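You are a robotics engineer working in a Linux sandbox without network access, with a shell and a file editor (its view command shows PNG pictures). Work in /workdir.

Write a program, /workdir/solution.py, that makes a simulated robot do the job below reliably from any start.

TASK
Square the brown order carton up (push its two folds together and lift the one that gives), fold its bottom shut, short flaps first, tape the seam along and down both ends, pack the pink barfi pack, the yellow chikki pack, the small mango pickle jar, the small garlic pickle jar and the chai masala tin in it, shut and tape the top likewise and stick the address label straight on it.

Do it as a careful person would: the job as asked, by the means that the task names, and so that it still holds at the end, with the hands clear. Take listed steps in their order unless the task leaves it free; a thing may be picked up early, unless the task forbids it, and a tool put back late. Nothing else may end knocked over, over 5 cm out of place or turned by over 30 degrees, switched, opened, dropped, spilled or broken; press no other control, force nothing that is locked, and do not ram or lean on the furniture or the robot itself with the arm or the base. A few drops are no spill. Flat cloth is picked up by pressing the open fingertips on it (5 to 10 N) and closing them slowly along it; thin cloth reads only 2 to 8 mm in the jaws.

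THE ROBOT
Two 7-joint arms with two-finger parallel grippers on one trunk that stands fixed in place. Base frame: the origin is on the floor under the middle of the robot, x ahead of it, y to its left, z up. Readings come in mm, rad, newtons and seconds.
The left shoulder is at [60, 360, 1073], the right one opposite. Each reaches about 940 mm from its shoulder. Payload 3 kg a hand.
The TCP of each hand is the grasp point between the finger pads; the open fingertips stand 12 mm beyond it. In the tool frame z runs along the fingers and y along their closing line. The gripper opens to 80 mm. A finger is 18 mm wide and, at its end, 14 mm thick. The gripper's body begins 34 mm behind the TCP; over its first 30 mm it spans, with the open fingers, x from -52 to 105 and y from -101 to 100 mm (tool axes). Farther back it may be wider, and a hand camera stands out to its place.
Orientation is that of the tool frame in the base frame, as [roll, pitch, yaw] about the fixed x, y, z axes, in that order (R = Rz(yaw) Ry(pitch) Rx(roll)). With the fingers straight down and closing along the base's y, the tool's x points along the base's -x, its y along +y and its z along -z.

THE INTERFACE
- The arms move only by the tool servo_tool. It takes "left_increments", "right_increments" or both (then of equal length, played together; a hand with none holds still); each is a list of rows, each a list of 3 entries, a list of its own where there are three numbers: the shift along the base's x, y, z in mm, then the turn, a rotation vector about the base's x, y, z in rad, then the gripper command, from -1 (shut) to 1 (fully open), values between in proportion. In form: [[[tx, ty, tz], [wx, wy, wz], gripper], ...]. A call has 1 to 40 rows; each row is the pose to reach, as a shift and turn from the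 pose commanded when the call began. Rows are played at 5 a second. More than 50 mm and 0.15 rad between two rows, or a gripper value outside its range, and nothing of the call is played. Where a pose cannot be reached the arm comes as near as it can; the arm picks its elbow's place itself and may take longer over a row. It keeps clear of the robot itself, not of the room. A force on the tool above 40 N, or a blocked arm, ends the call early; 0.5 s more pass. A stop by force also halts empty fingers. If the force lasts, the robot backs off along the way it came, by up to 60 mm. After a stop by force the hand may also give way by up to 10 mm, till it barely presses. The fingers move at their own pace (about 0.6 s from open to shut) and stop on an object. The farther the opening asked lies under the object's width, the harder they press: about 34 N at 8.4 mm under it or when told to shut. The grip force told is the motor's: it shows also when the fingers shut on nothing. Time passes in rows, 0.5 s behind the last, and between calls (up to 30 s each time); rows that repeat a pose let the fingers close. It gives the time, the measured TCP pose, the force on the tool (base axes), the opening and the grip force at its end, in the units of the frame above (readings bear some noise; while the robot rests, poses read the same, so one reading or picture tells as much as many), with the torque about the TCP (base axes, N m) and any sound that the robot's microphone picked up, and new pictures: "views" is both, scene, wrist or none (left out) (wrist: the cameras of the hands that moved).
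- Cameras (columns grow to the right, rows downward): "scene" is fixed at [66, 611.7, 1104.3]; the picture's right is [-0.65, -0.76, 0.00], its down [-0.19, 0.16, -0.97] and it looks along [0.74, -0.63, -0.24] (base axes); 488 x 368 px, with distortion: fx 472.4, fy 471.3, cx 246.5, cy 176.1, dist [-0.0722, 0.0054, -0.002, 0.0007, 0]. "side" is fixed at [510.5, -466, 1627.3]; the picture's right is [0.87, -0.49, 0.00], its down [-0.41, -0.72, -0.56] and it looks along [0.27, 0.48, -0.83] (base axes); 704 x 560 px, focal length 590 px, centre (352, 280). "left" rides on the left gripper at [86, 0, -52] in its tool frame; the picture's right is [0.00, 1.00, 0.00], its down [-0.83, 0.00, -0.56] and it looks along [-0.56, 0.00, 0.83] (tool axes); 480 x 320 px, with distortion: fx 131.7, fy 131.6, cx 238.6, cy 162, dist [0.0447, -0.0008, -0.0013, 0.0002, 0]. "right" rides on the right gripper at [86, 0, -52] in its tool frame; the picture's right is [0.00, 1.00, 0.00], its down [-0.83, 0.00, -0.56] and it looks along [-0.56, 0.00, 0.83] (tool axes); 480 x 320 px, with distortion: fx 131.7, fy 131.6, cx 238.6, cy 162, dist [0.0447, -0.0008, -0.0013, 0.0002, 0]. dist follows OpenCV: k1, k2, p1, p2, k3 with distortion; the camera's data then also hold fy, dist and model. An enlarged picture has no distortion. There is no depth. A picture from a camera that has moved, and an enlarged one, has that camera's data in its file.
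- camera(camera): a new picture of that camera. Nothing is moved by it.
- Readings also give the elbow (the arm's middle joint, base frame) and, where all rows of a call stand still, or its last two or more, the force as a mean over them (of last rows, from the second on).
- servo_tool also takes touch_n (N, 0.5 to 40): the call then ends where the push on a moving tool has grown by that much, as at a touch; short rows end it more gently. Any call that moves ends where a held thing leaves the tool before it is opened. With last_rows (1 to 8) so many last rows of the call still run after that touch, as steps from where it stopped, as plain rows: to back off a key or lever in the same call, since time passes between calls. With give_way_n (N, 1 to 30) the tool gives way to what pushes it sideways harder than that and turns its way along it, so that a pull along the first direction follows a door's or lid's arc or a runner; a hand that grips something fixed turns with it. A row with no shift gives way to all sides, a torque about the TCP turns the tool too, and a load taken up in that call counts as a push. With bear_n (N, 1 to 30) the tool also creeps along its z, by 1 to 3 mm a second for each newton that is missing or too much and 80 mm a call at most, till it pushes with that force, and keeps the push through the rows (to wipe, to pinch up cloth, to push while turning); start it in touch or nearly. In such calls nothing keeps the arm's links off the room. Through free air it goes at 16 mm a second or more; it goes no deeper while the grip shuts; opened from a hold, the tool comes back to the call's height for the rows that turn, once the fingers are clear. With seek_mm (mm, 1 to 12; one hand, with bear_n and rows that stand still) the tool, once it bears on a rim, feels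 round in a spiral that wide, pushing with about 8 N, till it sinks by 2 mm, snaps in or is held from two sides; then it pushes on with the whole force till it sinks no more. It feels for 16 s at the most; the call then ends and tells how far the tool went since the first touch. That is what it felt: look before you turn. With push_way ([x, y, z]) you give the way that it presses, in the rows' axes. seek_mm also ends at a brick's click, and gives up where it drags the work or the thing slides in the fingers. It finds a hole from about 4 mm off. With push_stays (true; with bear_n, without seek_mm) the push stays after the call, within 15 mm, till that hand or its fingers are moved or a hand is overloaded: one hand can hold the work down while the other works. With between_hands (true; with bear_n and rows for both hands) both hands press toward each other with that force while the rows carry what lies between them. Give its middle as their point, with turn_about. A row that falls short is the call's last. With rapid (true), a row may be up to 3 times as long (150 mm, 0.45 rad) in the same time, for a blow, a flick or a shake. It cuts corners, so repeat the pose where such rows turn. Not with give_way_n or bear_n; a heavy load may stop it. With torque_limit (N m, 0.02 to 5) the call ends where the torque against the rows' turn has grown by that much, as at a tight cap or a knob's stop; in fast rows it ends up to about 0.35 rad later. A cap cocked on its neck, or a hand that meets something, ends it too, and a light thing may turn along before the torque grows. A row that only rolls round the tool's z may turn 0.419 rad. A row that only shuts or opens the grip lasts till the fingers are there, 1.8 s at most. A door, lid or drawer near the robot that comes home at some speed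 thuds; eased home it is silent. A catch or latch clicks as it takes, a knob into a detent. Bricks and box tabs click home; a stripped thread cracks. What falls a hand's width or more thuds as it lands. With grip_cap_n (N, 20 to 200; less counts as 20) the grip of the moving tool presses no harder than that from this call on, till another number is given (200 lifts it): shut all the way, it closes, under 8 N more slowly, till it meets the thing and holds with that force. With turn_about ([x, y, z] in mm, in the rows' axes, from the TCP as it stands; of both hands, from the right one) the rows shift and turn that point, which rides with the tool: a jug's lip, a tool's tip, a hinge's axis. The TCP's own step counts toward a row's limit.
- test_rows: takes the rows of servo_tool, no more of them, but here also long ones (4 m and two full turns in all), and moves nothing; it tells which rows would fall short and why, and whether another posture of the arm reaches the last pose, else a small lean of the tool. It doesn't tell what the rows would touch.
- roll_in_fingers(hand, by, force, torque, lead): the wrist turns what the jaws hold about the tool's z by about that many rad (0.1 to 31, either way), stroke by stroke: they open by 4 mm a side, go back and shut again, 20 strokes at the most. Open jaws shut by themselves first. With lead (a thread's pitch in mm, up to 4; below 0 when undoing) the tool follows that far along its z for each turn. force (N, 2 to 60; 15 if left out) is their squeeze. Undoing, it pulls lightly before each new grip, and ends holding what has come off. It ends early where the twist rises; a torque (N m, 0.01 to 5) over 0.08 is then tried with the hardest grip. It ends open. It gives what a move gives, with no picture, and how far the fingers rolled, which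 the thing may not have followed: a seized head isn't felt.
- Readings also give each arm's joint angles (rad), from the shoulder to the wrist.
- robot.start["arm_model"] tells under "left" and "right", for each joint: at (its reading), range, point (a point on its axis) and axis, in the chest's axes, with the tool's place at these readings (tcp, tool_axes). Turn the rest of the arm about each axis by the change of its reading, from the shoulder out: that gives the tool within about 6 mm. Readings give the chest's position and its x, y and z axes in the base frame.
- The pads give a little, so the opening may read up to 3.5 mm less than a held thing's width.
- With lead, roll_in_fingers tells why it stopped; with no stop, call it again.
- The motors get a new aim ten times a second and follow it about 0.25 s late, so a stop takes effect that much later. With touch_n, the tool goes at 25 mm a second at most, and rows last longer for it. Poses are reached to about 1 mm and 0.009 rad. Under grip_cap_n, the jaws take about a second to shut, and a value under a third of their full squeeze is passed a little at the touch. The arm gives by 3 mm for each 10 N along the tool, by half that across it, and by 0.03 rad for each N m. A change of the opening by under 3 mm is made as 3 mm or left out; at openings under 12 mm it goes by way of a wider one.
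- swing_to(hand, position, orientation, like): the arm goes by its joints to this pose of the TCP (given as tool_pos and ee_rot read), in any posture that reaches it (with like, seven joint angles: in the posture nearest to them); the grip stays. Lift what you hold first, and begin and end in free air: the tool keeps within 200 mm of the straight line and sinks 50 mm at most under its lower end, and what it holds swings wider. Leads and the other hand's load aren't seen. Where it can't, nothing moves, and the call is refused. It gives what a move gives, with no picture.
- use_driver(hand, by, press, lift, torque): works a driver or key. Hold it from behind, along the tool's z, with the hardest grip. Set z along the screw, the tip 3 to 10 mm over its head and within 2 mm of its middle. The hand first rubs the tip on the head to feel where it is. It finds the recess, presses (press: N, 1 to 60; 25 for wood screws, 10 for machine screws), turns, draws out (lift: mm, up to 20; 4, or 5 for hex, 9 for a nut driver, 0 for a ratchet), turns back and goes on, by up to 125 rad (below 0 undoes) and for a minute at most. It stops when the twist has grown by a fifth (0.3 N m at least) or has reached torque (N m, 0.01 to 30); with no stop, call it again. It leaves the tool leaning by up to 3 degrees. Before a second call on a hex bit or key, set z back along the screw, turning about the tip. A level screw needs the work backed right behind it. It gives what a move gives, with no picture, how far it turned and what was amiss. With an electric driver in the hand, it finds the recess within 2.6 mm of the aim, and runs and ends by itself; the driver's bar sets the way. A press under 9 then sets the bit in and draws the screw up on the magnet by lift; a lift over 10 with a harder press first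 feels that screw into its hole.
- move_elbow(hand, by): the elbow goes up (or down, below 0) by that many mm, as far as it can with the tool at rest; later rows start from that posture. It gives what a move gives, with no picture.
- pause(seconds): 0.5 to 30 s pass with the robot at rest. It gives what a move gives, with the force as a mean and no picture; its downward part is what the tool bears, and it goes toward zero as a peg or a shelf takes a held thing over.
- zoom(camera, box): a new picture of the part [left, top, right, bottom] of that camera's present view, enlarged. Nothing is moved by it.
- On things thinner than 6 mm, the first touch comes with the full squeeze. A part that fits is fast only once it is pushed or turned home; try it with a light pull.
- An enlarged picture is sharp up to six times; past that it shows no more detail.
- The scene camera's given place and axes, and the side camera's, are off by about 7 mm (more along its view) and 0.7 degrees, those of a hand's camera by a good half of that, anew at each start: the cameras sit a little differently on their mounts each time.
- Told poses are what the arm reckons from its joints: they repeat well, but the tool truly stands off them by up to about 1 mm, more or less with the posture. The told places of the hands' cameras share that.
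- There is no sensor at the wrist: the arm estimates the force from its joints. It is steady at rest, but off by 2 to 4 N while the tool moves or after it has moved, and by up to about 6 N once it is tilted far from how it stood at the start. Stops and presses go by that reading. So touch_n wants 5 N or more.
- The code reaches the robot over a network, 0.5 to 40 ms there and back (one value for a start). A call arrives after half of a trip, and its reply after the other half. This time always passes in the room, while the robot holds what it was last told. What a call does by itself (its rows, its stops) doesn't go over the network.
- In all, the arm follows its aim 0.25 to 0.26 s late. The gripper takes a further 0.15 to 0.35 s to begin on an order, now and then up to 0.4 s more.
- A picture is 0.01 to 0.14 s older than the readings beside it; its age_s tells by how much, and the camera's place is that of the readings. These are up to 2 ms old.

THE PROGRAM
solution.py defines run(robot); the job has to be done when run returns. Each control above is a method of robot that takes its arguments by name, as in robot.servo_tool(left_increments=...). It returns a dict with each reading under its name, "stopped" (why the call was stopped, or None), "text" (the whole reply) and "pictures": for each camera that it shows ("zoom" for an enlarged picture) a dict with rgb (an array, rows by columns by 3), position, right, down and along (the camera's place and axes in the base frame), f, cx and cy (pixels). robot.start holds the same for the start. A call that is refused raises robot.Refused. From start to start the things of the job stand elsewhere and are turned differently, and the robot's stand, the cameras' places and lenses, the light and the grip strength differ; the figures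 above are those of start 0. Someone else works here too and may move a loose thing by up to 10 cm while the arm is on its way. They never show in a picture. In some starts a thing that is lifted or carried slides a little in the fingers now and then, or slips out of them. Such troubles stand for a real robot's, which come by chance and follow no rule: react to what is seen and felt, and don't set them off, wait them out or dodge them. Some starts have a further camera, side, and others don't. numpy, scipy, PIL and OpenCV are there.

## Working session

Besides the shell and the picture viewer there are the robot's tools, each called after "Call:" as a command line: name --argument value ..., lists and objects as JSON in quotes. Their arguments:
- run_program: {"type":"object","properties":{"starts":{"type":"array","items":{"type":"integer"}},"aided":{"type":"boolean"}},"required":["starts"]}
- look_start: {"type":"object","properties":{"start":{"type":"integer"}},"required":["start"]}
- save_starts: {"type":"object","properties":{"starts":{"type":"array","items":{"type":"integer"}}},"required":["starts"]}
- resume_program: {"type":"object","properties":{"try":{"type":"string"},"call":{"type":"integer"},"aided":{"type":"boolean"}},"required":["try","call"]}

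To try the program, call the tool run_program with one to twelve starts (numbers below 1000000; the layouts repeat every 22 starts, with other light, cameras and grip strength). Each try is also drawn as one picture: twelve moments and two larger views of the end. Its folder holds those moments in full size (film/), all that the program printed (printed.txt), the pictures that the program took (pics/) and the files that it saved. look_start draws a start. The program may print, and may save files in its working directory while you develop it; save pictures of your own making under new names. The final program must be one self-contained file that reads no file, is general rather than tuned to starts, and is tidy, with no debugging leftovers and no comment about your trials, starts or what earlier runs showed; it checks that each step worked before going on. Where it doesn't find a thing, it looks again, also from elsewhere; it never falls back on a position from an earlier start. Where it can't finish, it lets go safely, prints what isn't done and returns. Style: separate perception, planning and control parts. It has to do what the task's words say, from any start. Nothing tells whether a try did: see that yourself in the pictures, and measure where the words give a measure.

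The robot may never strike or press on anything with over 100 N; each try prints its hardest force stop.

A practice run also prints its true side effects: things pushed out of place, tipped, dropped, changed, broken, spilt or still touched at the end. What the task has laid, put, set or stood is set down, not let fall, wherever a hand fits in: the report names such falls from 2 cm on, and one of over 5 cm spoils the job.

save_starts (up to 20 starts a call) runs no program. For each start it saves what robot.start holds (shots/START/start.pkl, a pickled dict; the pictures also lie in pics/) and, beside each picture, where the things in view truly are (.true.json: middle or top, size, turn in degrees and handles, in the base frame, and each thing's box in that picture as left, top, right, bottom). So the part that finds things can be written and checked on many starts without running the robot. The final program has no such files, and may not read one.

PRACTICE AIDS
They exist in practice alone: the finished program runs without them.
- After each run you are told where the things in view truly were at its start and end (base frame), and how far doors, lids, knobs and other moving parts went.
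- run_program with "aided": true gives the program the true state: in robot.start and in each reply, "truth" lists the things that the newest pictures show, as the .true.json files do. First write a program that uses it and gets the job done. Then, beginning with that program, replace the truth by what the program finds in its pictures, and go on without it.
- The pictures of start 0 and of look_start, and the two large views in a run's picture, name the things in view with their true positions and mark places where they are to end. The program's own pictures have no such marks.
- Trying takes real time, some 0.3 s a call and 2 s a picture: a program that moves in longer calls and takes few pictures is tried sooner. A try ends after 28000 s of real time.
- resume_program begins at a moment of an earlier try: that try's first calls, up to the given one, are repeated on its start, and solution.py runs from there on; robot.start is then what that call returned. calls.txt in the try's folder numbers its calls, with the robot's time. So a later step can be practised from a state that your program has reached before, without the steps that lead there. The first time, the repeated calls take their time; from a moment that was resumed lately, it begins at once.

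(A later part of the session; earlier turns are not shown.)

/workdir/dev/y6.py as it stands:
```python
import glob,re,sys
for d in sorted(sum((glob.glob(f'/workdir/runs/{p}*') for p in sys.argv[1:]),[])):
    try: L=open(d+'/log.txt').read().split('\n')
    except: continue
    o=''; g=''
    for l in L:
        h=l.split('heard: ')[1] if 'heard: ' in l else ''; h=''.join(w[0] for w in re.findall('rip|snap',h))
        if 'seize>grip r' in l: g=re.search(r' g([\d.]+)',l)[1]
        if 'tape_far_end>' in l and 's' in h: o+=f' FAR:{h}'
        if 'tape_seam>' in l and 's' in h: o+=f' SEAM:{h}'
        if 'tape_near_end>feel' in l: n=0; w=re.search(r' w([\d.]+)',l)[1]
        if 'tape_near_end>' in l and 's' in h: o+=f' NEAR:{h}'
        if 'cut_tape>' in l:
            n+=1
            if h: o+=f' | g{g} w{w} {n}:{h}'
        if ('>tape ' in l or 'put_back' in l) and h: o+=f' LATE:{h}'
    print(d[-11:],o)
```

Call:
run_program --starts '[73,74,75,76,77,78,79,80]'

```text
start 73: the program ran to its end; ended at 1313 s after 597 calls; force stops 0; side effects: none; picture: runs/123_start73/film.png
truly, at the start (base frame, mm): brown order carton middle [721.0, 48.0, 742.0], turned -97.0 degrees; pink barfi pack middle [876.0, 322.0, 758.0], turned -8.0 degrees; brown order carton inside top [677.0, 54.0, 828.0], turned -97.0 degrees; yellow chikki pack middle [859.0, 233.0, 755.0], turned 0.0 degrees; small mango pickle jar middle [626.0, 244.0, 761.0], turned -90.0 degrees; small garlic pickle jar middle [699.0, 377.0, 761.0], turned -65.0 degrees; chai masala tin middle [713.0, 269.0, 761.0], turned -76.0 degrees; address label middle [833.0, -321.0, 815.0], turned -83.0 degrees; brown order carton right bottom flap middle [606.0, -143.0, 745.0],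 turned to -0.0 degrees (shut 90.0, open 0.0); brown order carton back wall middle [700.0, -120.0, 752.0], turned to 178.0 degrees (shut 90.0, open 0.0); brown order carton back bottom flap middle [607.0, -108.0, 752.0], turned to 0.0 degrees (shut 90.0, open 0.0); brown order carton back top flap middle [793.0, -132.0, 752.0], turned to 0.0 degrees (shut 90.0, open 0.0); label feeder middle [858.0, -317.0, 777.0], turned -83.0 degrees; brown order carton front bottom flap middle [628.0, 60.0, 742.0], turned to 0.0 degrees (shut 90.0, open 0.0); red tape gun middle [766.0, -480.0, 769.0], turned 9.0 degrees; brown order carton left bottom flap middle [637.0, 95.0, 749.0], turned to 0.0 degrees (shut 90.0, open 0.0)
truly, at the end (base frame, mm): brown order carton middle [636.0, -133.0, 792.0], turned 159.0 degrees; pink barfi pack middle [763.0, -58.0, 765.0], turned -111.0 degrees; brown order carton inside top [667.0, -52.0, 748.0], turned 159.0 degrees; yellow chikki pack middle [677.0, -25.0, 758.0], turned -111.0 degrees; small mango pickle jar middle [653.0, -99.0, 765.0], turned 159.0 degrees; small garlic pickle jar middle [592.0, 8.0, 769.0], turned -174.0 degrees; chai masala tin middle [572.0, -47.0, 768.0], turned -12.0 degrees; address label middle [650.0, -89.0, 845.0], turned -111.0 degrees; brown order carton front top flap middle [652.0, -93.0, 843.0], turned to 90.2 degrees (shut 90.0, open 0.0); brown order carton right top flap middle [594.0, -23.0, 839.0], turned to 89.9 degrees (shut 90.0, open 0.0); brown order carton right wall middle [554.0, -8.0, 792.0], turned to 89.8 degrees (shut 90.0, open 0.0); brown order carton back top flap middle [683.0, -11.0, 843.0], turned to 90.1 degrees (shut 90.0, open 0.0); red tape gun middle [773.0, -478.0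, 769.0], turned 9.0 degrees; brown order carton back wall middle [698.0, 29.0, 792.0], turned to 90.2 degrees (shut 90.0, open 0.0); brown order carton left top flap middle [740.0, -80.0, 839.0], turned to 89.9 degrees (shut 90.0, open 0.0)
truly, parts that move: brown order carton right bottom flap turns from 90 (shut) to 0 (open) degrees: -0 at the start, -0 to 115.9 on the way, 89.7 at the end; brown order carton back wall turns from 90 (shut) to 0 (open) degrees: 178 at the start, 47.2 to 178 on the way, 90.2 at the end; brown order carton back bottom flap turns from 90 (shut) to 0 (open) degrees: 0 at the start, -0.1 to 90.3 on the way, 90 at the end; brown order carton back top flap turns from 90 (shut) to 0 (open) degrees: 0 at the start, -0.2 to 90.3 on the way, 90.1 at the end; brown order carton front bottom flap turns from 90 (shut) to 0 (open) degrees: 0 at the start, -0.3 to 90.3 on the way, 90 at the end; brown order carton left bottom flap turns from 90 (shut) to 0 (open) degrees: 0 at the start, 0 to 116.3 on the way, 89.7 at the end; brown order carton left wall turns from 90 (shut) to 0 (open) degrees: 2 at the start, 2 to 132.8 on the way, 89.8 at the end; brown order carton front top flap turns from 90 (shut) to 0 (open) degrees: 0 at the start, 0 to 90.3 on the way, 90.2 at the end

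start 74: the program ran to its end; ended at 1327 s after 593 calls; force stops 0; side effects: none; picture: runs/123_start74/film.png
truly, at the start (base frame, mm): brown order carton middle [700.0, 55.0, 742.0], turned -96.0 degrees; pink barfi pack middle [758.0, 374.0, 758.0], turned -16.0 degrees; brown order carton inside top [655.0, 60.0, 828.0], turned -96.0 degrees; yellow chikki pack middle [842.0, 267.0, 755.0], turned -26.0 degrees; small mango pickle jar middle [642.0, 227.0, 761.0], turned -94.0 degrees; small garlic pickle jar middle [616.0, 330.0, 761.0], turned -114.0 degrees; chai masala tin middle [726.0, 283.0, 761.0], turned -97.0 degrees; address label middle [899.0, -205.0, 815.0], turned -106.0 degrees; brown order carton back bottom flap middle [590.0, -105.0, 752.0], turned to 0.0 degrees (shut 90.0, open 0.0); brown order carton right bottom flap middle [590.0, -140.0, 745.0], turned to -0.0 degrees (shut 90.0, open 0.0); brown order carton back wall middle [683.0, -114.0, 752.0], turned to 178.0 degrees (shut 90.0, open 0.0); brown order carton left bottom flap middle [614.0, 99.0, 749.0], turned to 0.0 degrees (shut 90.0, open 0.0); brown order carton right wall middle [679.0, -149.0, 745.0], turned to 2.0 degrees (shut 90.0, open 0.0); brown order carton front bottom flap middle [606.0, 65.0, 742.0], turned to 0.0 degrees (shut 90.0, open 0.0); brown order carton left wall middle [703.0, 90.0, 749.0], turned to 2.0 degrees (shut 90.0, open 0.0); brown order carton back top flap middle [776.0, -123.0, 752.0], turned to 0.0 degrees (shut 90.0, open 0.0)
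truly, at the end (base frame, mm): brown order carton middle [651.0, -88.0, 792.0], turned 167.0 degrees; pink barfi pack middle [763.0, 5.0, 765.0], turned -103.0 degrees; brown order carton inside top [670.0, -4.0, 748.0], turned 167.0 degrees; yellow chikki pack middle [676.0, 24.0, 758.0], turned -103.0 degrees; small mango pickle jar middle [587.0, 46.0, 769.0], turned 160.0 degrees; small garlic pickle jar middle [660.0, -51.0, 765.0], turned 143.0 degrees; chai masala tin middle [575.0, -11.0, 768.0], turned -21.0 degrees; address label middle [656.0, -43.0, 845.0], turned -103.0 degrees; brown order carton right top flap middle [593.0, 14.0, 839.0], turned to 89.9 degrees (shut 90.0, open 0.0); brown order carton back top flap middle [679.0, 39.0, 843.0], turned to 90.1 degrees (shut 90.0, open 0.0); brown order carton back wall middle [689.0, 81.0, 792.0], turned to 90.3 degrees (shut 90.0, open 0.0); brown order carton right wall middle [551.0, 24.0, 792.0], turned to 89.8 degrees (shut 90.0, open 0.0); red tape gun middle [753.0, -466.0, 769.0], turned -3.0 degrees; brown order carton front top flap middle [661.0, -46.0, 843.0], turned to 90.2 degrees (shut 90.0, open 0.0)
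truly, parts that move: brown order carton back bottom flap turns from 90 (shut) to 0 (open) degrees: 0 at the start, -0.1 to 90.3 on the way, 90 at the end; brown order carton right bottom flap turns from 90 (shut) to 0 (open) degrees: -0 at the start, -0 to 116 on the way, 89.7 at the end; brown order carton back wall turns from 90 (shut) to 0 (open) degrees: 178 at the start, 47.2 to 178 on the way, 90.3 at the end; brown order carton left bottom flap turns from 90 (shut) to 0 (open) degrees: 0 at the start, 0 to 116.2 on the way, 89.7 at the end; brown order carton right wall turns from 90 (shut) to 0 (open) degrees: 2 at the start, 2 to 132.8 on the way, 89.8 at the end; brown order carton front bottom flap turns from 90 (shut) to 0 (open) degrees: 0 at the start, -0.2 to 90.3 on the way, 90 at the end; brown order carton left wall turns from 90 (shut) to 0 (open) degrees: 2 at the start, 2 to 132.8 on the way, 89.7 at the end; brown order carton back top flap turns from 90 (shut) to 0 (open) degrees: 0 at the start, -0.3 to 90.3 on the way, 90.1 at the end

start 75: the program ran to its end; ended at 1415 s after 648 calls; force stops 0; side effects: none; picture: runs/123_start75/film.png
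truly, at the start (base frame, mm): pink barfi pack middle [781.0, 338.0, 758.0], turned 9.0 degrees; brown order carton inside top [684.0, 25.0, 828.0], turned -94.0 degrees; yellow chikki pack middle [899.0, 244.0, 755.0], turned 8.0 degrees; small mango pickle jar middle [649.0, 222.0, 761.0], turned -90.0 degrees; small garlic pickle jar middle [638.0, 329.0, 761.0], turned -87.0 degrees; chai masala tin middle [780.0, 231.0, 761.0], turned -123.0 degrees; address label middle [919.0, -222.0, 815.0], turned -85.0 degrees; brown order carton back bottom flap middle [622.0, -140.0, 752.0], turned to 0.0 degrees (shut 90.0, open 0.0); brown order carton right bottom flap middle [623.0, -176.0, 745.0], turned to -0.0 degrees (shut 90.0, open 0.0); brown order carton back wall middle [716.0, -147.0, 752.0], turned to 178.0 degrees (shut 90.0, open 0.0); brown order carton right wall middle [713.0, -183.0, 745.0], turned to 2.0 degrees (shut 90.0, open 0.0); brown order carton front bottom flap middle [635.0, 29.0, 742.0], turned to 0.0 degrees (shut 90.0, open 0.0); brown order carton left bottom flap middle [642.0, 64.0, 749.0], turned to 0.0 degrees (shut 90.0, open 0.0); brown order carton back top flap middle [809.0, -154.0, 752.0], turned to 0.0 degrees (shut 90.0, open 0.0); brown order carton right top flap middle [803.0, -189.0, 745.0], turned to -0.0 degrees (shut 90.0, open 0.0); brown order carton left wall middle [731.0, 57.0, 749.0], turned to 2.0 degrees (shut 90.0, open 0.0)
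truly, at the end (base frame, mm): brown order carton middle [631.0, -137.0, 792.0], turned 155.0 degrees; pink barfi pack middle [761.0, -70.0, 765.0], turned -115.0 degrees; brown order carton inside top [667.0, -58.0, 748.0], turned 155.0 degrees; yellow chikki pack middle [681.0, -32.0, 758.0], turned -115.0 degrees; small mango pickle jar middle [596.0, 5.0, 769.0], turned 154.0 degrees; small garlic pickle jar middle [648.0, -102.0, 765.0], turned 163.0 degrees; chai masala tin middle [573.0, -47.0, 768.0], turned -53.0 degrees; address label middle [648.0, -97.0, 845.0], turned -115.0 degrees; brown order carton front top flap middle [649.0, -97.0, 843.0], turned to 90.2 degrees (shut 90.0, open 0.0); red tape gun middle [762.0, -378.0, 769.0], turned 6.0 degrees; brown order carton right top flap middle [596.0, -24.0, 839.0], turned to 89.9 degrees (shut 90.0, open 0.0); brown order carton right wall middle [557.0, -6.0, 792.0], turned to 89.8 degrees (shut 90.0, open 0.0); brown order carton back top flap middle [685.0, -18.0, 843.0], turned to 90.1 degrees (shut 90.0, open 0.0); brown order carton left top flap middle [738.0, -91.0, 839.0], turned to 89.9 degrees (shut 90.0, open 0.0); brown order carton back wall middle [703.0, 21.0, 792.0], turned to 90.2 degrees (shut 90.0, open 0.0)
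truly, parts that move: brown order carton back bottom flap turns from 90 (shut) to 0 (open) degrees: 0 at the start, 0 to 90.3 on the way, 90 at the end; brown order carton right bottom flap turns from 90 (shut) to 0 (open) degrees: -0 at the start, -0 to 115.7 on the way, 89.7 at the end; brown order carton back wall turns from 90 (shut) to 0 (open) degrees: 178 at the start, 47.7 to 178 on the way, 90.2 at the end; brown order carton right wall turns from 90 (shut) to 0 (open) degrees: 2 at the start, 2 to 132.3 on the way, 89.8 at the end; brown order carton front bottom flap turns from 90 (shut) to 0 (open) degrees: 0 at the start, -0.3 to 90.3 on the way, 90 at the end; brown order carton left bottom flap turns from 90 (shut) to 0 (open) degrees: 0 at the start, 0 to 115.9 on the way, 89.7 at the end; brown order carton back top flap turns from 90 (shut) to 0 (open) degrees: 0 at the start, 0 to 90.3 on the way, 90.1 at the end; brown order carton right top flap turns from 90 (shut) to 0 (open) degrees: -0 at the start, -0.1 to 114 on the way, 89.9 at the end
Trouble in trying to pack the goods: stopped in row 3 (left hand): the held thing left the tool; the commanded pose is now the measured one
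Trouble in trying to pack the goods: stopped in row 3 (left hand): the held thing left the tool; the commanded pose is now the measured one

start 76: the program ran to its end; ended at 1343 s after 601 calls; force stops 0; side effects: none; picture: runs/123_start76/film.png
truly, at the start (base frame, mm): brown order carton middle [736.0, 47.0, 742.0], turned -87.0 degrees; pink barfi pack middle [801.0, 327.0, 758.0], turned -5.0 degrees; brown order carton inside top [692.0, 45.0, 828.0], turned -87.0 degrees; yellow chikki pack middle [867.0, 236.0, 755.0], turned 18.0 degrees; small mango pickle jar middle [629.0, 224.0, 761.0], turned -104.0 degrees; small garlic pickle jar middle [620.0, 356.0, 761.0], turned -58.0 degrees; chai masala tin middle [762.0, 224.0, 761.0], turned -88.0 degrees; address label middle [772.0, -304.0, 815.0], turned -88.0 degrees; brown order carton back bottom flap middle [650.0, -127.0, 752.0], turned to 0.0 degrees (shut 90.0, open 0.0); brown order carton right bottom flap middle [656.0, -161.0, 745.0], turned to -0.0 degrees (shut 90.0, open 0.0); brown order carton back wall middle [744.0, -122.0, 752.0], turned to 178.0 degrees (shut 90.0, open 0.0); brown order carton right wall middle [746.0, -158.0, 745.0], turned to 2.0 degrees (shut 90.0, open 0.0); brown order carton front bottom flap middle [643.0, 43.0, 742.0], turned to 0.0 degrees (shut 90.0, open 0.0); brown order carton left bottom flap middle [645.0, 78.0, 749.0], turned to 0.0 degrees (shut 90.0, open 0.0); brown order carton back top flap middle [838.0, -118.0, 752.0], turned to 0.0 degrees (shut 90.0, open 0.0); label feeder middle [798.0, -303.0, 777.0], turned -88.0 degrees
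truly, at the end (base frame, mm): brown order carton middle [627.0, -134.0, 792.0], turned 155.0 degrees; pink barfi pack middle [757.0, -67.0, 765.0], turned -114.0 degrees; yellow chikki pack middle [675.0, -29.0, 758.0], turned -114.0 degrees; small mango pickle jar middle [592.0, 8.0, 769.0], turned 146.0 degrees; small garlic pickle jar middle [643.0, -99.0, 765.0], turned -173.0 degrees; chai masala tin middle [568.0, -44.0, 768.0], turned -22.0 degrees; address label middle [649.0, -97.0, 845.0], turned -115.0 degrees; brown order carton front top flap middle [645.0, -95.0, 843.0], turned to 90.1 degrees (shut 90.0, open 0.0); red tape gun middle [735.0, -479.0, 769.0], turned 14.0 degrees; brown order carton right top flap middle [592.0, -22.0, 839.0], turned to 89.9 degrees (shut 90.0, open 0.0); brown order carton right wall middle [552.0, -4.0, 792.0], turned to 89.8 degrees (shut 90.0, open 0.0); label feeder middle [798.0, -303.0, 777.0], turned -88.0 degrees; brown order carton back top flap middle [681.0, -15.0, 843.0], turned to 90.1 degrees (shut 90.0, open 0.0); brown order carton left top flap middle [734.0, -88.0, 839.0], turned to 89.9 degrees (shut 90.0, open 0.0); brown order carton back wall middle [699.0, 24.0, 792.0], turned to 90.2 degrees (shut 90.0, open 0.0)
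truly, parts that move: brown order carton back bottom flap turns from 90 (shut) to 0 (open) degrees: 0 at the start, -0.4 to 90.3 on the way, 90 at the end; brown order carton right bottom flap turns from 90 (shut) to 0 (open) degrees: -0 at the start, -0 to 115.6 on the way, 89.7 at the end; brown order carton back wall turns from 90 (shut) to 0 (open) degrees: 178 at the start, 47.6 to 178 on the way, 90.2 at the end; brown order carton right wall turns from 90 (shut) to 0 (open) degrees: 2 at the start, 2 to 132.4 on the way, 89.8 at the end; brown order carton front bottom flap turns from 90 (shut) to 0 (open) degrees: 0 at the start, -0.2 to 90.3 on the way, 90 at the end; brown order carton left bottom flap turns from 90 (shut) to 0 (open) degrees: 0 at the start, 0 to 116.3 on the way, 89.7 at the end; brown order carton back top flap turns from 90 (shut) to 0 (open) degrees: 0 at the start, -0.2 to 90.3 on the way, 90.1 at the end; brown order carton left wall turns from 90 (shut) to 0 (open) degrees: 2 at the start, 2 to 132.4 on the way, 89.8 at the end
Trouble in trying to square the carton up: there is no room for the hands

start 77: the program ran to its end; ended at 1281 s after 582 calls; force stops 0; side effects: none; picture: runs/123_start77/film.png
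truly, at the start (base frame, mm): brown order carton middle [696.0, 47.0, 742.0], turned -92.0 degrees; pink barfi pack middle [760.0, 356.0, 758.0], turned 24.0 degrees; brown order carton inside top [651.0, 49.0, 828.0], turned -92.0 degrees; yellow chikki pack middle [857.0, 216.0, 755.0], turned 0.0 degrees; small mango pickle jar middle [651.0, 247.0, 761.0], turned -72.0 degrees; small garlic pickle jar middle [603.0, 350.0, 761.0], turned -116.0 degrees; chai masala tin middle [763.0, 227.0, 761.0], turned -79.0 degrees; address label middle [799.0, -324.0, 815.0], turned -89.0 degrees; brown order carton back bottom flap middle [595.0, -118.0, 752.0], turned to 0.0 degrees (shut 90.0, open 0.0); brown order carton right bottom flap middle [597.0, -154.0, 745.0], turned to -0.0 degrees (shut 90.0, open 0.0); brown order carton back wall middle [689.0, -122.0, 752.0], turned to 178.0 degrees (shut 90.0, open 0.0); brown order carton right wall middle [687.0, -158.0, 745.0], turned to 2.0 degrees (shut 90.0, open 0.0); brown order carton left bottom flap middle [607.0, 86.0, 749.0], turned to 0.0 degrees (shut 90.0, open 0.0); brown order carton front bottom flap middle [602.0, 51.0, 742.0], turned to 0.0 degrees (shut 90.0, open 0.0); brown order carton back top flap middle [782.0, -126.0, 752.0], turned to 0.0 degrees (shut 90.0, open 0.0); brown order carton right top flap middle [777.0, -161.0, 745.0], turned to -0.0 degrees (shut 90.0, open 0.0)
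truly, at the end (base frame, mm): brown order carton middle [629.0, -134.0, 792.0], turned 155.0 degrees; pink barfi pack middle [760.0, -66.0, 765.0], turned -115.0 degrees; brown order carton inside top [665.0, -55.0, 748.0], turned 155.0 degrees; yellow chikki pack middle [677.0, -30.0, 758.0], turned -115.0 degrees; small mango pickle jar middle [592.0, 8.0, 769.0], turned 178.0 degrees; small garlic pickle jar middle [645.0, -100.0, 765.0], turned 130.0 degrees; chai masala tin middle [572.0, -42.0, 768.0], turned -16.0 degrees; address label middle [648.0, -94.0, 845.0], turned -115.0 degrees; brown order carton front top flap middle [647.0, -95.0, 843.0], turned to 90.2 degrees (shut 90.0, open 0.0); brown order carton right top flap middle [594.0, -22.0, 839.0], turned to 89.9 degrees (shut 90.0, open 0.0); red tape gun middle [751.0, -457.0, 769.0], turned 1.0 degrees; brown order carton right wall middle [554.0, -4.0, 792.0], turned to 89.7 degrees (shut 90.0, open 0.0); brown order carton back top flap middle [683.0, -15.0, 843.0], turned to 90.1 degrees (shut 90.0, open 0.0); brown order carton left top flap middle [737.0, -88.0, 839.0], turned to 89.9 degrees (shut 90.0, open 0.0); label feeder middle [825.0, -323.0, 777.0], turned -89.0 degrees; brown order carton back wall middle [701.0, 24.0, 792.0], turned to 90.3 degrees (shut 90.0, open 0.0)
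truly, parts that move: brown order carton back bottom flap turns from 90 (shut) to 0 (open) degrees: 0 at the start, 0 to 90.3 on the way, 90 at the end; brown order carton right bottom flap turns from 90 (shut) to 0 (open) degrees: -0 at the start, -0 to 115.9 on the way, 89.7 at the end; brown order carton back wall turns from 90 (shut) to 0 (open) degrees: 178 at the start, 47.5 to 178 on the way, 90.3 at the end; brown order carton right wall turns from 90 (shut) to 0 (open) degrees: 2 at the start, 2 to 132.5 on the way, 89.7 at the end; brown order carton left bottom flap turns from 90 (shut) to 0 (open) degrees: 0 at the start, 0 to 116.3 on the way, 89.7 at the end; brown order carton front bottom flap turns from 90 (shut) to 0 (open) degrees: 0 at the start, 0 to 90.3 on the way, 90 at the end; brown order carton back top flap turns from 90 (shut) to 0 (open) degrees: 0 at the start, -0.3 to 90.3 on the way, 90.1 at the end; brown order carton right top flap turns from 90 (shut) to 0 (open) degrees: -0 at the start, -0.6 to 114.4 on the way, 89.9 at the end

start 78: the program ran to its end; ended at 1296 s after 585 calls; force stops 0; side effects: none; picture: runs/123_start78/film.png
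truly, at the start (base frame, mm): brown order carton middle [695.0, 50.0, 742.0], turned -94.0 degrees; pink barfi pack middle [850.0, 358.0, 758.0], turned 2.0 degrees; brown order carton inside top [651.0, 53.0, 828.0], turned -94.0 degrees; yellow chikki pack middle [847.0, 236.0, 755.0], turned 12.0 degrees; small mango pickle jar middle [649.0, 247.0, 761.0], turned -85.0 degrees; small garlic pickle jar middle [734.0, 386.0, 761.0], turned -63.0 degrees; chai masala tin middle [735.0, 271.0, 761.0], turned -87.0 degrees; address label middle [854.0, -319.0, 815.0], turned -87.0 degrees; brown order carton back bottom flap middle [590.0, -113.0, 752.0], turned to 0.0 degrees (shut 90.0, open 0.0); brown order carton right bottom flap middle [591.0, -148.0, 745.0], turned to -0.0 degrees (shut 90.0, open 0.0); brown order carton back wall middle [683.0, -120.0, 752.0], turned to 178.0 degrees (shut 90.0, open 0.0); brown order carton right wall middle [681.0, -155.0, 745.0], turned to 2.0 degrees (shut 90.0, open 0.0); brown order carton back top flap middle [777.0, -126.0, 752.0], turned to 0.0 degrees (shut 90.0, open 0.0); brown order carton right top flap middle [770.0, -161.0, 745.0], turned to -0.0 degrees (shut 90.0, open 0.0); brown order carton front bottom flap middle [602.0, 57.0, 742.0], turned to 0.0 degrees (shut 90.0, open 0.0); brown order carton left bottom flap middle [608.0, 91.0, 749.0], turned to 0.0 degrees (shut 90.0, open 0.0)
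truly, at the end (base frame, mm): brown order carton middle [639.0, -135.0, 792.0], turned 160.0 degrees; pink barfi pack middle [762.0, -59.0, 765.0], turned -111.0 degrees; brown order carton inside top [668.0, -54.0, 748.0], turned 160.0 degrees; yellow chikki pack middle [678.0, -27.0, 758.0], turned -110.0 degrees; small mango pickle jar middle [652.0, -98.0, 765.0], turned 165.0 degrees; small garlic pickle jar middle [593.0, 5.0, 769.0], turned -173.0 degrees; chai masala tin middle [574.0, -49.0, 768.0], turned -17.0 degrees; address label middle [678.0, -102.0, 845.0], turned -111.0 degrees; brown order carton front top flap middle [653.0, -95.0, 843.0], turned to 90.1 degrees (shut 90.0, open 0.0); brown order carton right top flap middle [594.0, -26.0, 839.0], turned to 89.9 degrees (shut 90.0, open 0.0); red tape gun middle [766.0, -463.0, 769.0], turned -2.0 degrees; brown order carton back top flap middle [683.0, -12.0, 843.0], turned to 90.1 degrees (shut 90.0, open 0.0); brown order carton right wall middle [554.0, -11.0, 792.0], turned to 89.7 degrees (shut 90.0, open 0.0); brown order carton back wall middle [698.0, 28.0, 792.0], turned to 90.3 degrees (shut 90.0, open 0.0); brown order carton left top flap middle [742.0, -81.0, 839.0], turned to 89.9 degrees (shut 90.0, open 0.0)
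truly, parts that move: brown order carton back bottom flap turns from 90 (shut) to 0 (open) degrees: 0 at the start, -0.6 to 90.3 on the way, 90 at the end; brown order carton right bottom flap turns from 90 (shut) to 0 (open) degrees: -0 at the start, -0 to 115.9 on the way, 89.7 at the end; brown order carton back wall turns from 90 (shut) to 0 (open) degrees: 178 at the start, 47.3 to 178 on the way, 90.3 at the end; brown order carton right wall turns from 90 (shut) to 0 (open) degrees: 2 at the start, 2 to 132.7 on the way, 89.7 at the end; brown order carton back top flap turns from 90 (shut) to 0 (open) degrees: 0 at the start, -0.1 to 90.3 on the way, 90.1 at the end; brown order carton right top flap turns from 90 (shut) to 0 (open) degrees: -0 at the start, -0.7 to 114.4 on the way, 89.9 at the end; brown order carton front bottom flap turns from 90 (shut) to 0 (open) degrees: 0 at the start, -0.5 to 90.3 on the way, 90 at the end; brown order carton left bottom flap turns from 90 (shut) to 0 (open) degrees: 0 at the start, 0 to 115.2 on the way, 89.7 at the end

start 79: the program ran to its end; ended at 1236 s after 555 calls; force stops 0; side effects: none; picture: runs/123_start79/film.png
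truly, at the start (base frame, mm): brown order carton middle [710.0, 24.0, 742.0], turned -96.0 degrees; pink barfi pack middle [753.0, 374.0, 758.0], turned 1.0 degrees; brown order carton inside top [666.0, 28.0, 828.0], turned -96.0 degrees; yellow chikki pack middle [834.0, 284.0, 755.0], turned 3.0 degrees; small mango pickle jar middle [595.0, 234.0, 761.0], turned -70.0 degrees; small garlic pickle jar middle [627.0, 330.0, 761.0], turned -93.0 degrees; chai masala tin middle [681.0, 231.0, 761.0], turned -75.0 degrees; address label middle [884.0, -297.0, 815.0], turned -65.0 degrees; brown order carton back bottom flap middle [600.0, -136.0, 752.0], turned to 0.0 degrees (shut 90.0, open 0.0); brown order carton right bottom flap middle [601.0, -171.0, 745.0], turned to -0.0 degrees (shut 90.0, open 0.0); brown order carton left bottom flap middle [624.0, 68.0, 749.0], turned to 0.0 degrees (shut 90.0, open 0.0); brown order carton back wall middle [693.0, -145.0, 752.0], turned to 178.0 degrees (shut 90.0, open 0.0); brown order carton front bottom flap middle [617.0, 33.0, 742.0], turned to 0.0 degrees (shut 90.0, open 0.0); brown order carton left wall middle [714.0, 59.0, 749.0], turned to 2.0 degrees (shut 90.0, open 0.0); brown order carton back top flap middle [787.0, -154.0, 752.0], turned to 0.0 degrees (shut 90.0, open 0.0)
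truly, at the end (base frame, mm): brown order carton middle [636.0, -128.0, 792.0], turned 159.0 degrees; pink barfi pack middle [760.0, -53.0, 765.0], turned -111.0 degrees; brown order carton inside top [666.0, -47.0, 748.0], turned 159.0 degrees; yellow chikki pack middle [675.0, -19.0, 758.0], turned -111.0 degrees; small mango pickle jar middle [649.0, -92.0, 765.0], turned 179.0 degrees; small garlic pickle jar middle [591.0, 14.0, 769.0], turned 151.0 degrees; chai masala tin middle [572.0, -41.0, 768.0], turned -7.0 degrees; address label middle [649.0, -87.0, 845.0], turned -111.0 degrees; brown order carton front top flap middle [651.0, -88.0, 843.0], turned to 90.1 degrees (shut 90.0, open 0.0); brown order carton right top flap middle [593.0, -19.0, 839.0], turned to 89.9 degrees (shut 90.0, open 0.0); brown order carton back top flap middle [681.0, -6.0, 843.0], turned to 90.1 degrees (shut 90.0, open 0.0); brown order carton right wall middle [552.0, -4.0, 792.0], turned to 89.8 degrees (shut 90.0, open 0.0); red tape gun middle [769.0, -481.0, 769.0], turned 9.0 degrees; brown order carton back wall middle [696.0, 34.0, 792.0], turned to 90.2 degrees (shut 90.0, open 0.0); brown order carton left top flap middle [740.0, -75.0, 839.0], turned to 89.9 degrees (shut 90.0, open 0.0)
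truly, parts that move: brown order carton back bottom flap turns from 90 (shut) to 0 (open) degrees: 0 at the start, -0.2 to 90.3 on the way, 90 at the end; brown order carton right bottom flap turns from 90 (shut) to 0 (open) degrees: -0 at the start, -0 to 115.4 on the way, 89.7 at the end; brown order carton left bottom flap turns from 90 (shut) to 0 (open) degrees: 0 at the start, 0 to 115.5 on the way, 89.7 at the end; brown order carton back wall turns from 90 (shut) to 0 (open) degrees: 178 at the start, 47.5 to 178 on the way, 90.2 at the end; brown order carton front bottom flap turns from 90 (shut) to 0 (open) degrees: 0 at the start, -0.2 to 90.3 on the way, 90 at the end; brown order carton left wall turns from 90 (shut) to 0 (open) degrees: 2 at the start, 2 to 132.5 on the way, 89.8 at the end; brown order carton back top flap turns from 90 (shut) to 0 (open) degrees: 0 at the start, -0.2 to 90.3 on the way, 90.1 at the end; brown order carton front top flap turns from 90 (shut) to 0 (open) degrees: 0 at the start, -0.1 to 90.3 on the way, 90.1 at the end

start 80: the program ran to its end; ended at 1326 s after 597 calls; force stops 0; side effects: none; picture: runs/123_start80/film.png
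truly, at the start (base frame, mm): pink barfi pack middle [765.0, 390.0, 758.0], turned 9.0 degrees; brown order carton inside top [626.0, 43.0, 828.0], turned -95.0 degrees; yellow chikki pack middle [862.0, 247.0, 755.0], turned -30.0 degrees; small mango pickle jar middle [655.0, 231.0, 761.0], turned -119.0 degrees; small garlic pickle jar middle [607.0, 332.0, 761.0], turned -91.0 degrees; chai masala tin middle [747.0, 222.0, 761.0], turned -95.0 degrees; address label middle [884.0, -292.0, 815.0], turned -72.0 degrees; brown order carton back bottom flap middle [563.0, -122.0, 752.0], turned to 0.0 degrees (shut 90.0, open 0.0); brown order carton right bottom flap middle [564.0, -157.0, 745.0], turned to -0.0 degrees (shut 90.0, open 0.0); brown order carton back wall middle [656.0, -130.0, 752.0], turned to 178.0 degrees (shut 90.0, open 0.0); brown order carton right wall middle [653.0, -165.0, 745.0], turned to 2.0 degrees (shut 90.0, open 0.0); brown order carton front bottom flap middle [577.0, 47.0, 742.0], turned to 0.0 degrees (shut 90.0, open 0.0); brown order carton left bottom flap middle [584.0, 82.0, 749.0], turned to 0.0 degrees (shut 90.0, open 0.0); brown order carton back top flap middle [750.0, -138.0, 752.0], turned to 0.0 degrees (shut 90.0, open 0.0); brown order carton right top flap middle [743.0, -172.0, 745.0], turned to -0.0 degrees (shut 90.0, open 0.0); brown order carton left wall middle [673.0, 75.0, 749.0], turned to 2.0 degrees (shut 90.0, open 0.0)
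truly, at the end (base frame, mm): brown order carton middle [619.0, -142.0, 792.0], turned 156.0 degrees; pink barfi pack middle [749.0, -72.0, 765.0], turned -114.0 degrees; brown order carton inside top [654.0, -62.0, 748.0], turned 156.0 degrees; yellow chikki pack middle [668.0, -36.0, 758.0], turned -114.0 degrees; small mango pickle jar middle [582.0, 2.0, 769.0], turned 129.0 degrees; small garlic pickle jar middle [635.0, -106.0, 765.0], turned 155.0 degrees; chai masala tin middle [560.0, -53.0, 768.0], turned -33.0 degrees; address label middle [637.0, -100.0, 845.0], turned -114.0 degrees; brown order carton front top flap middle [636.0, -102.0, 843.0], turned to 90.2 degrees (shut 90.0, open 0.0); brown order carton right top flap middle [582.0, -30.0, 839.0], turned to 89.9 degrees (shut 90.0, open 0.0); brown order carton right wall middle [543.0, -12.0, 792.0], turned to 89.8 degrees (shut 90.0, open 0.0); brown order carton left top flap middle [726.0, -94.0, 839.0], turned to 89.9 degrees (shut 90.0, open 0.0); brown order carton back top flap middle [672.0, -22.0, 843.0], turned to 90.1 degrees (shut 90.0, open 0.0); red tape gun middle [778.0, -483.0, 769.0], turned -6.0 degrees; brown order carton back wall middle [689.0, 17.0, 792.0], turned to 90.2 degrees (shut 90.0, open 0.0)
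truly, parts that move: brown order carton back bottom flap turns from 90 (shut) to 0 (open) degrees: 0 at the start, -0.4 to 90.3 on the way, 90 at the end; brown order carton right bottom flap turns from 90 (shut) to 0 (open) degrees: -0 at the start, -0 to 116 on the way, 89.7 at the end; brown order carton back wall turns from 90 (shut) to 0 (open) degrees: 178 at the start, 47.6 to 178 on the way, 90.2 at the end; brown order carton right wall turns from 90 (shut) to 0 (open) degrees: 2 at the start, 2 to 132.4 on the way, 89.8 at the end; brown order carton front bottom flap turns from 90 (shut) to 0 (open) degrees: 0 at the start, -0.7 to 90.3 on the way, 90 at the end; brown order carton left bottom flap turns from 90 (shut) to 0 (open) degrees: 0 at the start, 0 to 115.2 on the way, 89.7 at the end; brown order carton back top flap turns from 90 (shut) to 0 (open) degrees: 0 at the start, -0.2 to 90.3 on the way, 90.1 at the end; brown order carton right top flap turns from 90 (shut) to 0 (open) degrees: -0 at the start, -0 to 114 on the way, 89.9 at the end
Trouble in trying to pack the goods: the barfi pack has been moved
```

```bash
cd /workdir/dev; python3 y6.py 123; awk '/== 19/,/== 20/' ../runs/123_start78/log.txt | cut -c1-170 | sed -n 1,32p; awk '/== 1 /,/== 2 /' ../runs/123_start76/log.txt | grep -v "^#" | cut -c1-150; python3 mont.py 123_start78 2 500 zoom
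```

```text
123_start73  | g43.2 w22.0 4:s | g42.6 w22.0 1:r | g42.6 w22.0 4:s
123_start74  | g42.1 w21.9 3:s | g42.0 w21.9 1:r | g42.0 w21.9 4:s
123_start75  | g33.9 w21.9 4:s | g34.3 w21.9 4:s
123_start76  | g41.9 w22.0 4:s | g41.7 w22.0 4:s
123_start77  | g25.9 w21.8 3:s | g25.2 w21.8 3:s
123_start78  | g32.7 w21.8 4:s | g31.8 w21.8 1:r | g31.8 w21.8 4:s
123_start79  | g43.2 w22.0 4:s | g42.7 w22.0 1:r | g42.7 w22.0 4:s
123_start80  | g31.3 w22.0 4:s | g31.3 w22.0 1:r | g31.3 w22.0 4:s
== 19 stick the label on #495 t1154
  plan_labelling -> (669.4,-53.5,-20.3) 0.0s
#496 t1155 travel>lift l[ 635.5   74.3 1059.8] F[ 1.4 -0.4 -3.1] w79.5 
#497 t1158 rest>travel l[ 519.4  300.4 1080.1] F[ 0.8 -0.7 -0.3] w79.5 
#498 t1159 rest>unwind l[ 519.8  300.1 1079.7] F[ 0.9 -0.1 -0.7] w79.5 r[ 769.3 -465.6  972.1] F[ 0.2 -0.1 -2.1] w51.8 
#499 t1160 travel>lift r[ 769.  -465.6  989.6] F[-2.1 -0.3 -1.5] w51.8 
#500 t1163 views_of>travel r[ 795.  -317.2  975.9] F[ 0.1 -0.9  0.9] w51.8 
#502 t1164 travel>lift r[ 794.8 -317.1  990.2] F[ 0.9 -1.8  0.2] w51.8 
#503 t1167 views_of>travel r[ 828.  -349.5  984.3] F[-0.6 -0.6 -0.2] w51.8 
  find_thing address label [114.  76.   0.](854.6,-318.5,2.9) -> (855.2,-318.6,3.1) |  | pics [501, 504] 0.1s
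#505 t1168 travel>lift r[ 827.9 -349.5 1059.8] F[ 0.5 -0.6  0.5] w51.8 
#506 t1172 approach>travel r[ 774.4 -321.5  845.9] F[ 0.4 -0.6 -0.4] w28.1 
  find_thing address label [114.  76.   0.](855.2,-318.6,3.1) -> (856.0,-317.3,2.9) |  | pics [507] 0.0s
#508 t1174 stick_label>take_label r[ 807.9 -319.7  819.4] F[ 0.9 -0.3 -0.3] w28.1 
#509 t1177 stick_label>take_label r[ 807.3 -320.5  838.2] F[ 1.6 -0.4 -1.4] w11.9 
#510 t1179 take_label>grip r[ 807.  -320.6  838.1] F[-1.1 -1.3 -1.5] w0.3 g32.3 
#511 t1182 stick_label>take_label r[ 787.3 -320.9  903. ] F[-0.2 -0.7 -1. ] w0.3 
#512 t1184 travel>lift r[ 787.2 -321.5  999.9] F[ 1.2 -1.4 -0.4] w0.3 
#513 t1187 lay_label>travel r[646.5 -89.5 985.5] F[ 0.6 -0.5 -0.1] w0.3 
#514 t1194 stick_label>lay_label r[616.8 -79.3 876.6] F[ 4.2 -0.8  4.7] w0.3 
#515 t1196 lay_label>grip r[616.9 -79.3 876.7] F[-1.1  0.8 -0.4] w12.2 g0.0 
#516 t1199 stick_label>lay_label r[576.7 -64.6 873.6] F[-0.7 -0.7  0.4] w12.2 
#517 t1201 stick_label>lay_label r[567.6 -60.7 957.9] F[ 0.3 -1.6 -0.3] w12.2 
#518 t1202 travel>lift l[ 519.9  300.1 1079.7] F[ 0.7  0.4 -0.1] w79.5 r[ 567.6  -61.3 1059.5] F[ 0.  -0.2 -0.3] w12.2 
#519 t1206 look>travel l[ 637.8   73.5 1055.3] F[ 0.5 -0.4 -0.4] w79.5 r[ 690.  -182.2 1055.3] F[-1.   0.1 -1.1] w12.2 
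  find_carton  -> (668.4,-53.8,-20.4) skew89.5 [ 89.7 114.3 107.5  99.8] |  | pics [520, 521] 0.5s
  find_thing address label [114.  76.   0.](855.2,-318.6,3.1) -> (678.1,-102.8,-21.0) |  | pics [520, 521] 0.0s
  find_label address label [114.  76.   0.](855.2,-318.6,3.1) -> (678.1,-102.8,-21.0) |  | pics [520, 521] 0.0s
== 20 smooth the label #521 t1206
== 1 square the carton up #15 t19
  plan_squaring -> [(610.0,-68.0,-12.0) 96] 1.7s
  find_carton  -> (602.7,-50.4,2.8) skew2.1 [-0.9 -1.2 -0.1  1.5] |  | pics [25, 26] 0.4s
!! there is no room for the hands
  find_carton  -> (602.7,-49.9,2.8) skew2.1 [-0.8 -1.  -0.1  1.1] |  | pics [37, 38] 0.3s
  find_carton  -> (602.8,-49.9,2.8) skew2.2 [-0.5 -0.7  0.   0.9] |  | pics [37, 38] 0.3s
  find_carton  -> (602.7,-49.9,2.8) skew2.1 [-0.8 -1.  -0.1  1.2] |  | pics [37, 38] 0.3s
  find_carton  -> (602.7,-49.9,2.8) skew2.1 [-0.8 -1.  -0.1  1.1] |  | pics [37, 38] 0.3s
  find_carton  -> (602.7,-49.9,2.8) skew2.1 [-0.8 -1.  -0.1  1.1] |  | pics [37, 38] 0.4s
  find_carton  -> None |  | pics [37, 38] 0.4s
  find_carton  -> None |  | pics [37, 38] 0.4s
  find_carton  -> (602.8,-49.9,2.8) skew2.2 [-0.5 -0.7  0.   0.9] |  | pics [37, 38] 0.3s
  find_carton  -> (602.8,-49.9,2.8) skew2.2 [-0.5 -0.6  0.   0.9] |  | pics [37, 38] 0.3s
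  find_carton  -> (602.8,-49.9,2.8) skew2.2 [-0.5 -0.6  0.   0.9] |  | pics [37, 38] 0.4s
  find_carton  -> None |  | pics [37, 38] 0.4s
  find_carton  -> None |  | pics [37, 38] 0.4s
  find_carton_among  -> (602.8,-49.9,2.8) skew2.2 [-0.5 -0.6  0.   0.9] |  | pics [37, 38] 4.2s
== 1 square the carton up #38 t67
  plan_squaring -> [(592.0,-52.0,0.0) 108] 1.6s
  find_carton  -> (592.7,-52.5,0.9) skew2.2 [-0.1 -0.6  0.   1. ] |  | pics [48, 49] 0.3s
  plan_squaring -> [(592.7,-52.5,0.9) 108] 0.1s
  find_carton  -> None |  | pics [52, 53] 0.4s
  find_carton  -> (592.8,-52.5,0.9) skew2.2 [-0.2 -0.5  0.   1. ] |  | pics [56, 57] 0.3s
  find_carton  -> (593.8,-93.2,0.3) skew88.4 [ 0.1 -0.7  1.   0.9] |  | pics [77, 78] 0.3s
== 2 stand it on its top #78 t180
/workdir/runs/123_start78 2
```

View /tmp/a.png

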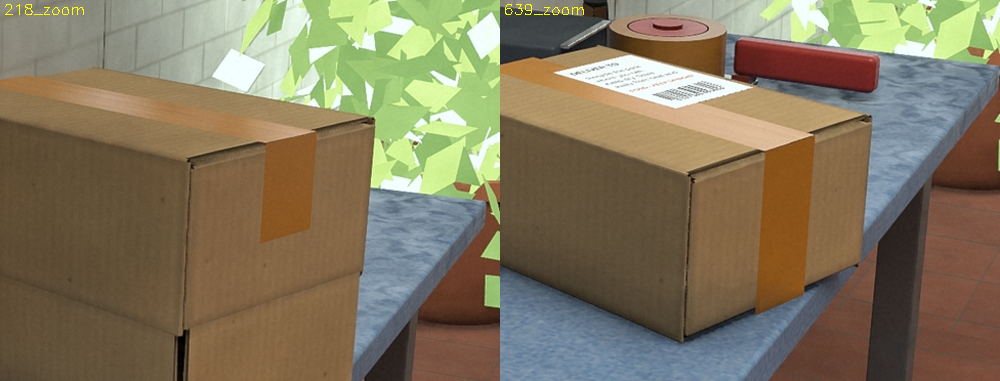

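```bash
cd /workdir/dev; awk '/== 1 /,/!!/' ../runs/123_start76/log.txt | head -14 | cut -c1-200; sed -n 7,14p ../runs/123_start76/log.txt | cut -c1-100;  awk '/== 1 /,/!!/' ../runs/116_start60/log.txt | head -14 | cut -c1-200; grep -h -A12 "^== 1 " ../runs/12[13]*/log.txt | grep "plan_squaring\|find_carton" | cut -c1-50 | paste - - - | head -20
```

```text
== 1 square the carton up #15 t19
  plan_squaring -> [(610.0,-68.0,-12.0) 96] 1.7s
#16 t26 travel>lift l[ 599.9   -0.4 1059.8] F[ 1.5  0.5 -1. ] w79.9 
#17 t29 rest>travel l[ 520.   300.  1080.2] F[ 1.   0.1 -0.6] w79.9 
#18 t30 travel>lift r[ 789.6 -329.9 1059.9] F[ 0.3  0.5 -1.5] w79.9 
#19 t34 drag>travel r[740.3 -36.4 789.2] F[ 1.6 -0.5  1.8] w79.9 
#20 t35 square_up>drag r[741.1 -37.1 765.2] F[-2.6 -1.4 10. ] w79.9 
#21 t37 drag>bear r[742.1 -36.5 765.1] F[-5.1 -3.4 20.3] w79.9 
#22 t43 drag>bear r[610.8 -60.  765.3] F[-1.2 13.6 19.7] w78.8 
#23 t46 travel>lift l[ 520.1  299.8 1080.2] F[ 1.2  0.6 -0.7] w79.9 r[ 608.3  -68.7 1049.2] F[0.8 1.1 0. ] w79.9 
#24 t50 look>travel l[ 578.3   60.3 1047.9] F[2.5 0.  1. ] w79.9 r[ 630.7 -198.1 1047. ] F[0.1 0.4 1.9] w79.9 
  find_carton  -> (602.7,-50.4,2.8) skew2.1 [-0.9 -1.2 -0.1  1.5] |  | pics [25, 26] 0.4s
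!! there is no room for the hands
== 1 square the carton up #38 t67
  calibrate  -> (740.6,-37.2,2.5) skew2.0 [0. 0. 0. 0.] |  | pics [11, 12, 14, 15] 1.4s
  find_thing mango pickle jar -> (629.8,224.5,0.0) |  | pics [11, 12, 14, 15] 0.2s
  find_thing chai masala tin -> (763.1,224.2,0.0) |  | pics [11, 12, 14, 15] 0.2s
  find_thing barfi pack -> (801.6,326.9,-5.6) |  | pics [11, 12, 14, 15] 0.6s
  find_thing chikki pack -> (868.1,236.5,17.4) |  | pics [11, 12, 14, 15] 0.7s
  find_thing garlic pickle jar -> (620.5,356.4,0.0) |  | pics [11, 12, 14, 15] 0.1s
  find_thing tape gun -> (685.4,-509.7,14.2) |  | pics [11, 12, 14, 15] 0.4s
  find_thing address label -> (772.1,-304.1,2.1) |  | pics [11, 12, 14, 15] 0.3s
== 1 square the carton up #15 t19
  plan_squaring -> [(628.0,-36.0,-12.0) 120] 1.9s
#16 t26 travel>lift l[ 599.9    0.7 1060.1] F[ 0.  -0.9  0. ] w79.9 
#17 t30 rest>travel l[ 519.6  300.3 1080.1] F[ 0.5 -0.7  0. ] w79.9 
#18 t30 travel>lift r[ 790. -330. 1060.] F[-1.2  1.9  1.4] w79.9 
#19 t34 drag>travel r[697.5 -24.8 789.2] F[0.1 0.2 1. ] w79.9 
#20 t36 square_up>drag r[697.5 -24.4 766. ] F[-4.9 -1.3 13.4] w79.9 
#21 t38 drag>bear r[698.1 -23.8 765.6] F[-6.6 -2.5 19.6] w79.9 
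#22 t43 drag>bear r[630.7 -35.1 765.5] F[ 2.   1.1 22.1] w79.9 
#23 t46 travel>lift l[ 519.9  300.  1080. ] F[ 0.5 -1.  -0.1] w79.9 r[ 626.8  -37.7 1048.7] F[-0.8 -0.1  0.6] w79.9 
#24 t50 look>travel l[ 596.7   92.4 1048. ] F[ 0.7 -0.8  0.4] w79.9 r[ 648.9 -166.1 1047.6] F[-1.  -0.7  1.2] w79.9 
  find_carton  -> (627.3,-35.8,-4.8) skew2.3 [ 0.1 -0.8 -0.   0.2] |  | pics [25, 26] 0.3s
!! there is no room for the hands
== 1 square the carton up #38 t67
  plan_squaring -> [(664.0,-52.0,-6.0) 120] 0.4s	  find_carton  -> (663.8,-51.1,5.3) skew2.0 [-0.5 	  plan_squaring -> [(663.8,-51.1,5.3) 108] 0.1s
  plan_squaring -> [(664.0,-68.0,0.0) 96] 0.6s	  find_carton  -> (663.4,-64.1,-0.2) skew2.0 [-1.3	  plan_squaring -> [(663.4,-64.1,-0.2) 96] 0.0s
  plan_squaring -> [(721.2,-52.5,2.1) 108] 0.0s	  find_carton  -> None |  | pics [18, 19] 0.3s	  find_carton  -> (721.2,-52.0,2.1) skew2.2 [-1.  
  plan_squaring -> [(592.0,-52.0,-12.0) 108] 0.9s	  find_carton  -> (592.6,-50.9,-11.8) skew2.1 [ 0.	  plan_squaring -> [(592.6,-50.9,-11.8) 108] 0.1s
  plan_squaring -> [(715.2,-72.8,-14.1) 84] 0.0s	  find_carton  -> None |  | pics [18, 19] 0.3s	  find_carton  -> (715.4,-72.8,-14.2) skew2.2 [-0.
  plan_squaring -> [(682.0,-68.0,-12.0) 84] 0.3s	  find_carton  -> (685.4,-69.5,-14.2) skew2.3 [-0.	  plan_squaring -> [(685.4,-69.5,-14.2) 84] 0.0s
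  plan_squaring -> [(700.0,-52.0,0.0) 108] 0.4s	  find_carton  -> (699.2,-49.1,0.2) skew1.9 [ 0.4 	  plan_squaring -> [(699.2,-49.1,0.2) 108] 0.0s
  plan_squaring -> [(700.0,-100.0,-6.0) 84] 0.5s	  find_carton  -> (699.7,-97.2,-5.4) skew1.7 [ 2.3	  plan_squaring -> [(699.7,-97.2,-5.4) 96] 0.1s
  plan_squaring -> [(682.0,-52.0,-12.0) 108] 0.7s	  find_carton  -> (682.6,-49.2,-11.9) skew2.1 [-1.	  plan_squaring -> [(682.6,-49.2,-11.9) 108] 0.0s
  plan_squaring -> [(664.0,-52.0,0.0) 120] 0.9s	  find_carton  -> (664.1,-49.6,-0.2) skew2.4 [-0.3	  plan_squaring -> [(664.1,-49.6,-0.2) 132] 0.1s
  plan_squaring -> [(664.0,-68.0,-6.0) 96] 1.0s	  find_carton  -> (665.3,-65.4,-5.4) skew2.3 [ 0.4	  plan_squaring -> [(665.3,-65.4,-5.4) 108] 0.1s
  plan_squaring -> [(610.0,-68.0,-12.0) 96] 1.7s	  find_carton  -> (602.7,-50.4,2.8) skew2.1 [-0.9 	  plan_squaring -> [(592.0,-52.0,0.0) 108] 1.6s
  find_carton  -> (592.7,-52.5,0.9) skew2.2 [-0.1 	  plan_squaring -> [(592.7,-52.5,0.9) 108] 0.1s	  plan_squaring -> [(646.0,-52.0,-12.0) 72] 1.0s
  find_carton  -> (646.1,-50.9,-11.4) skew2.1 [-0.	  plan_squaring -> [(646.1,-50.9,-11.4) 72] 0.1s	  plan_squaring -> [(689.9,-35.0,-4.0) 120] 0.1s
  find_carton  -> None |  | pics [18, 19] 0.4s	  find_carton  -> (689.7,-34.7,-4.0) skew2.2 [-0.1	  plan_squaring -> [(701.7,-60.7,-5.7) 96] 0.1s
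  find_carton  -> None |  | pics [18, 19] 0.4s	  find_carton  -> (701.4,-60.4,-5.7) skew2.1 [-0.6	  plan_squaring -> [(664.0,-52.0,-6.0) 108] 0.2s
  find_carton  -> (663.5,-48.4,-5.1) skew2.0 [-0.2	  plan_squaring -> [(663.5,-48.4,-5.1) 120] 0.1s	
```

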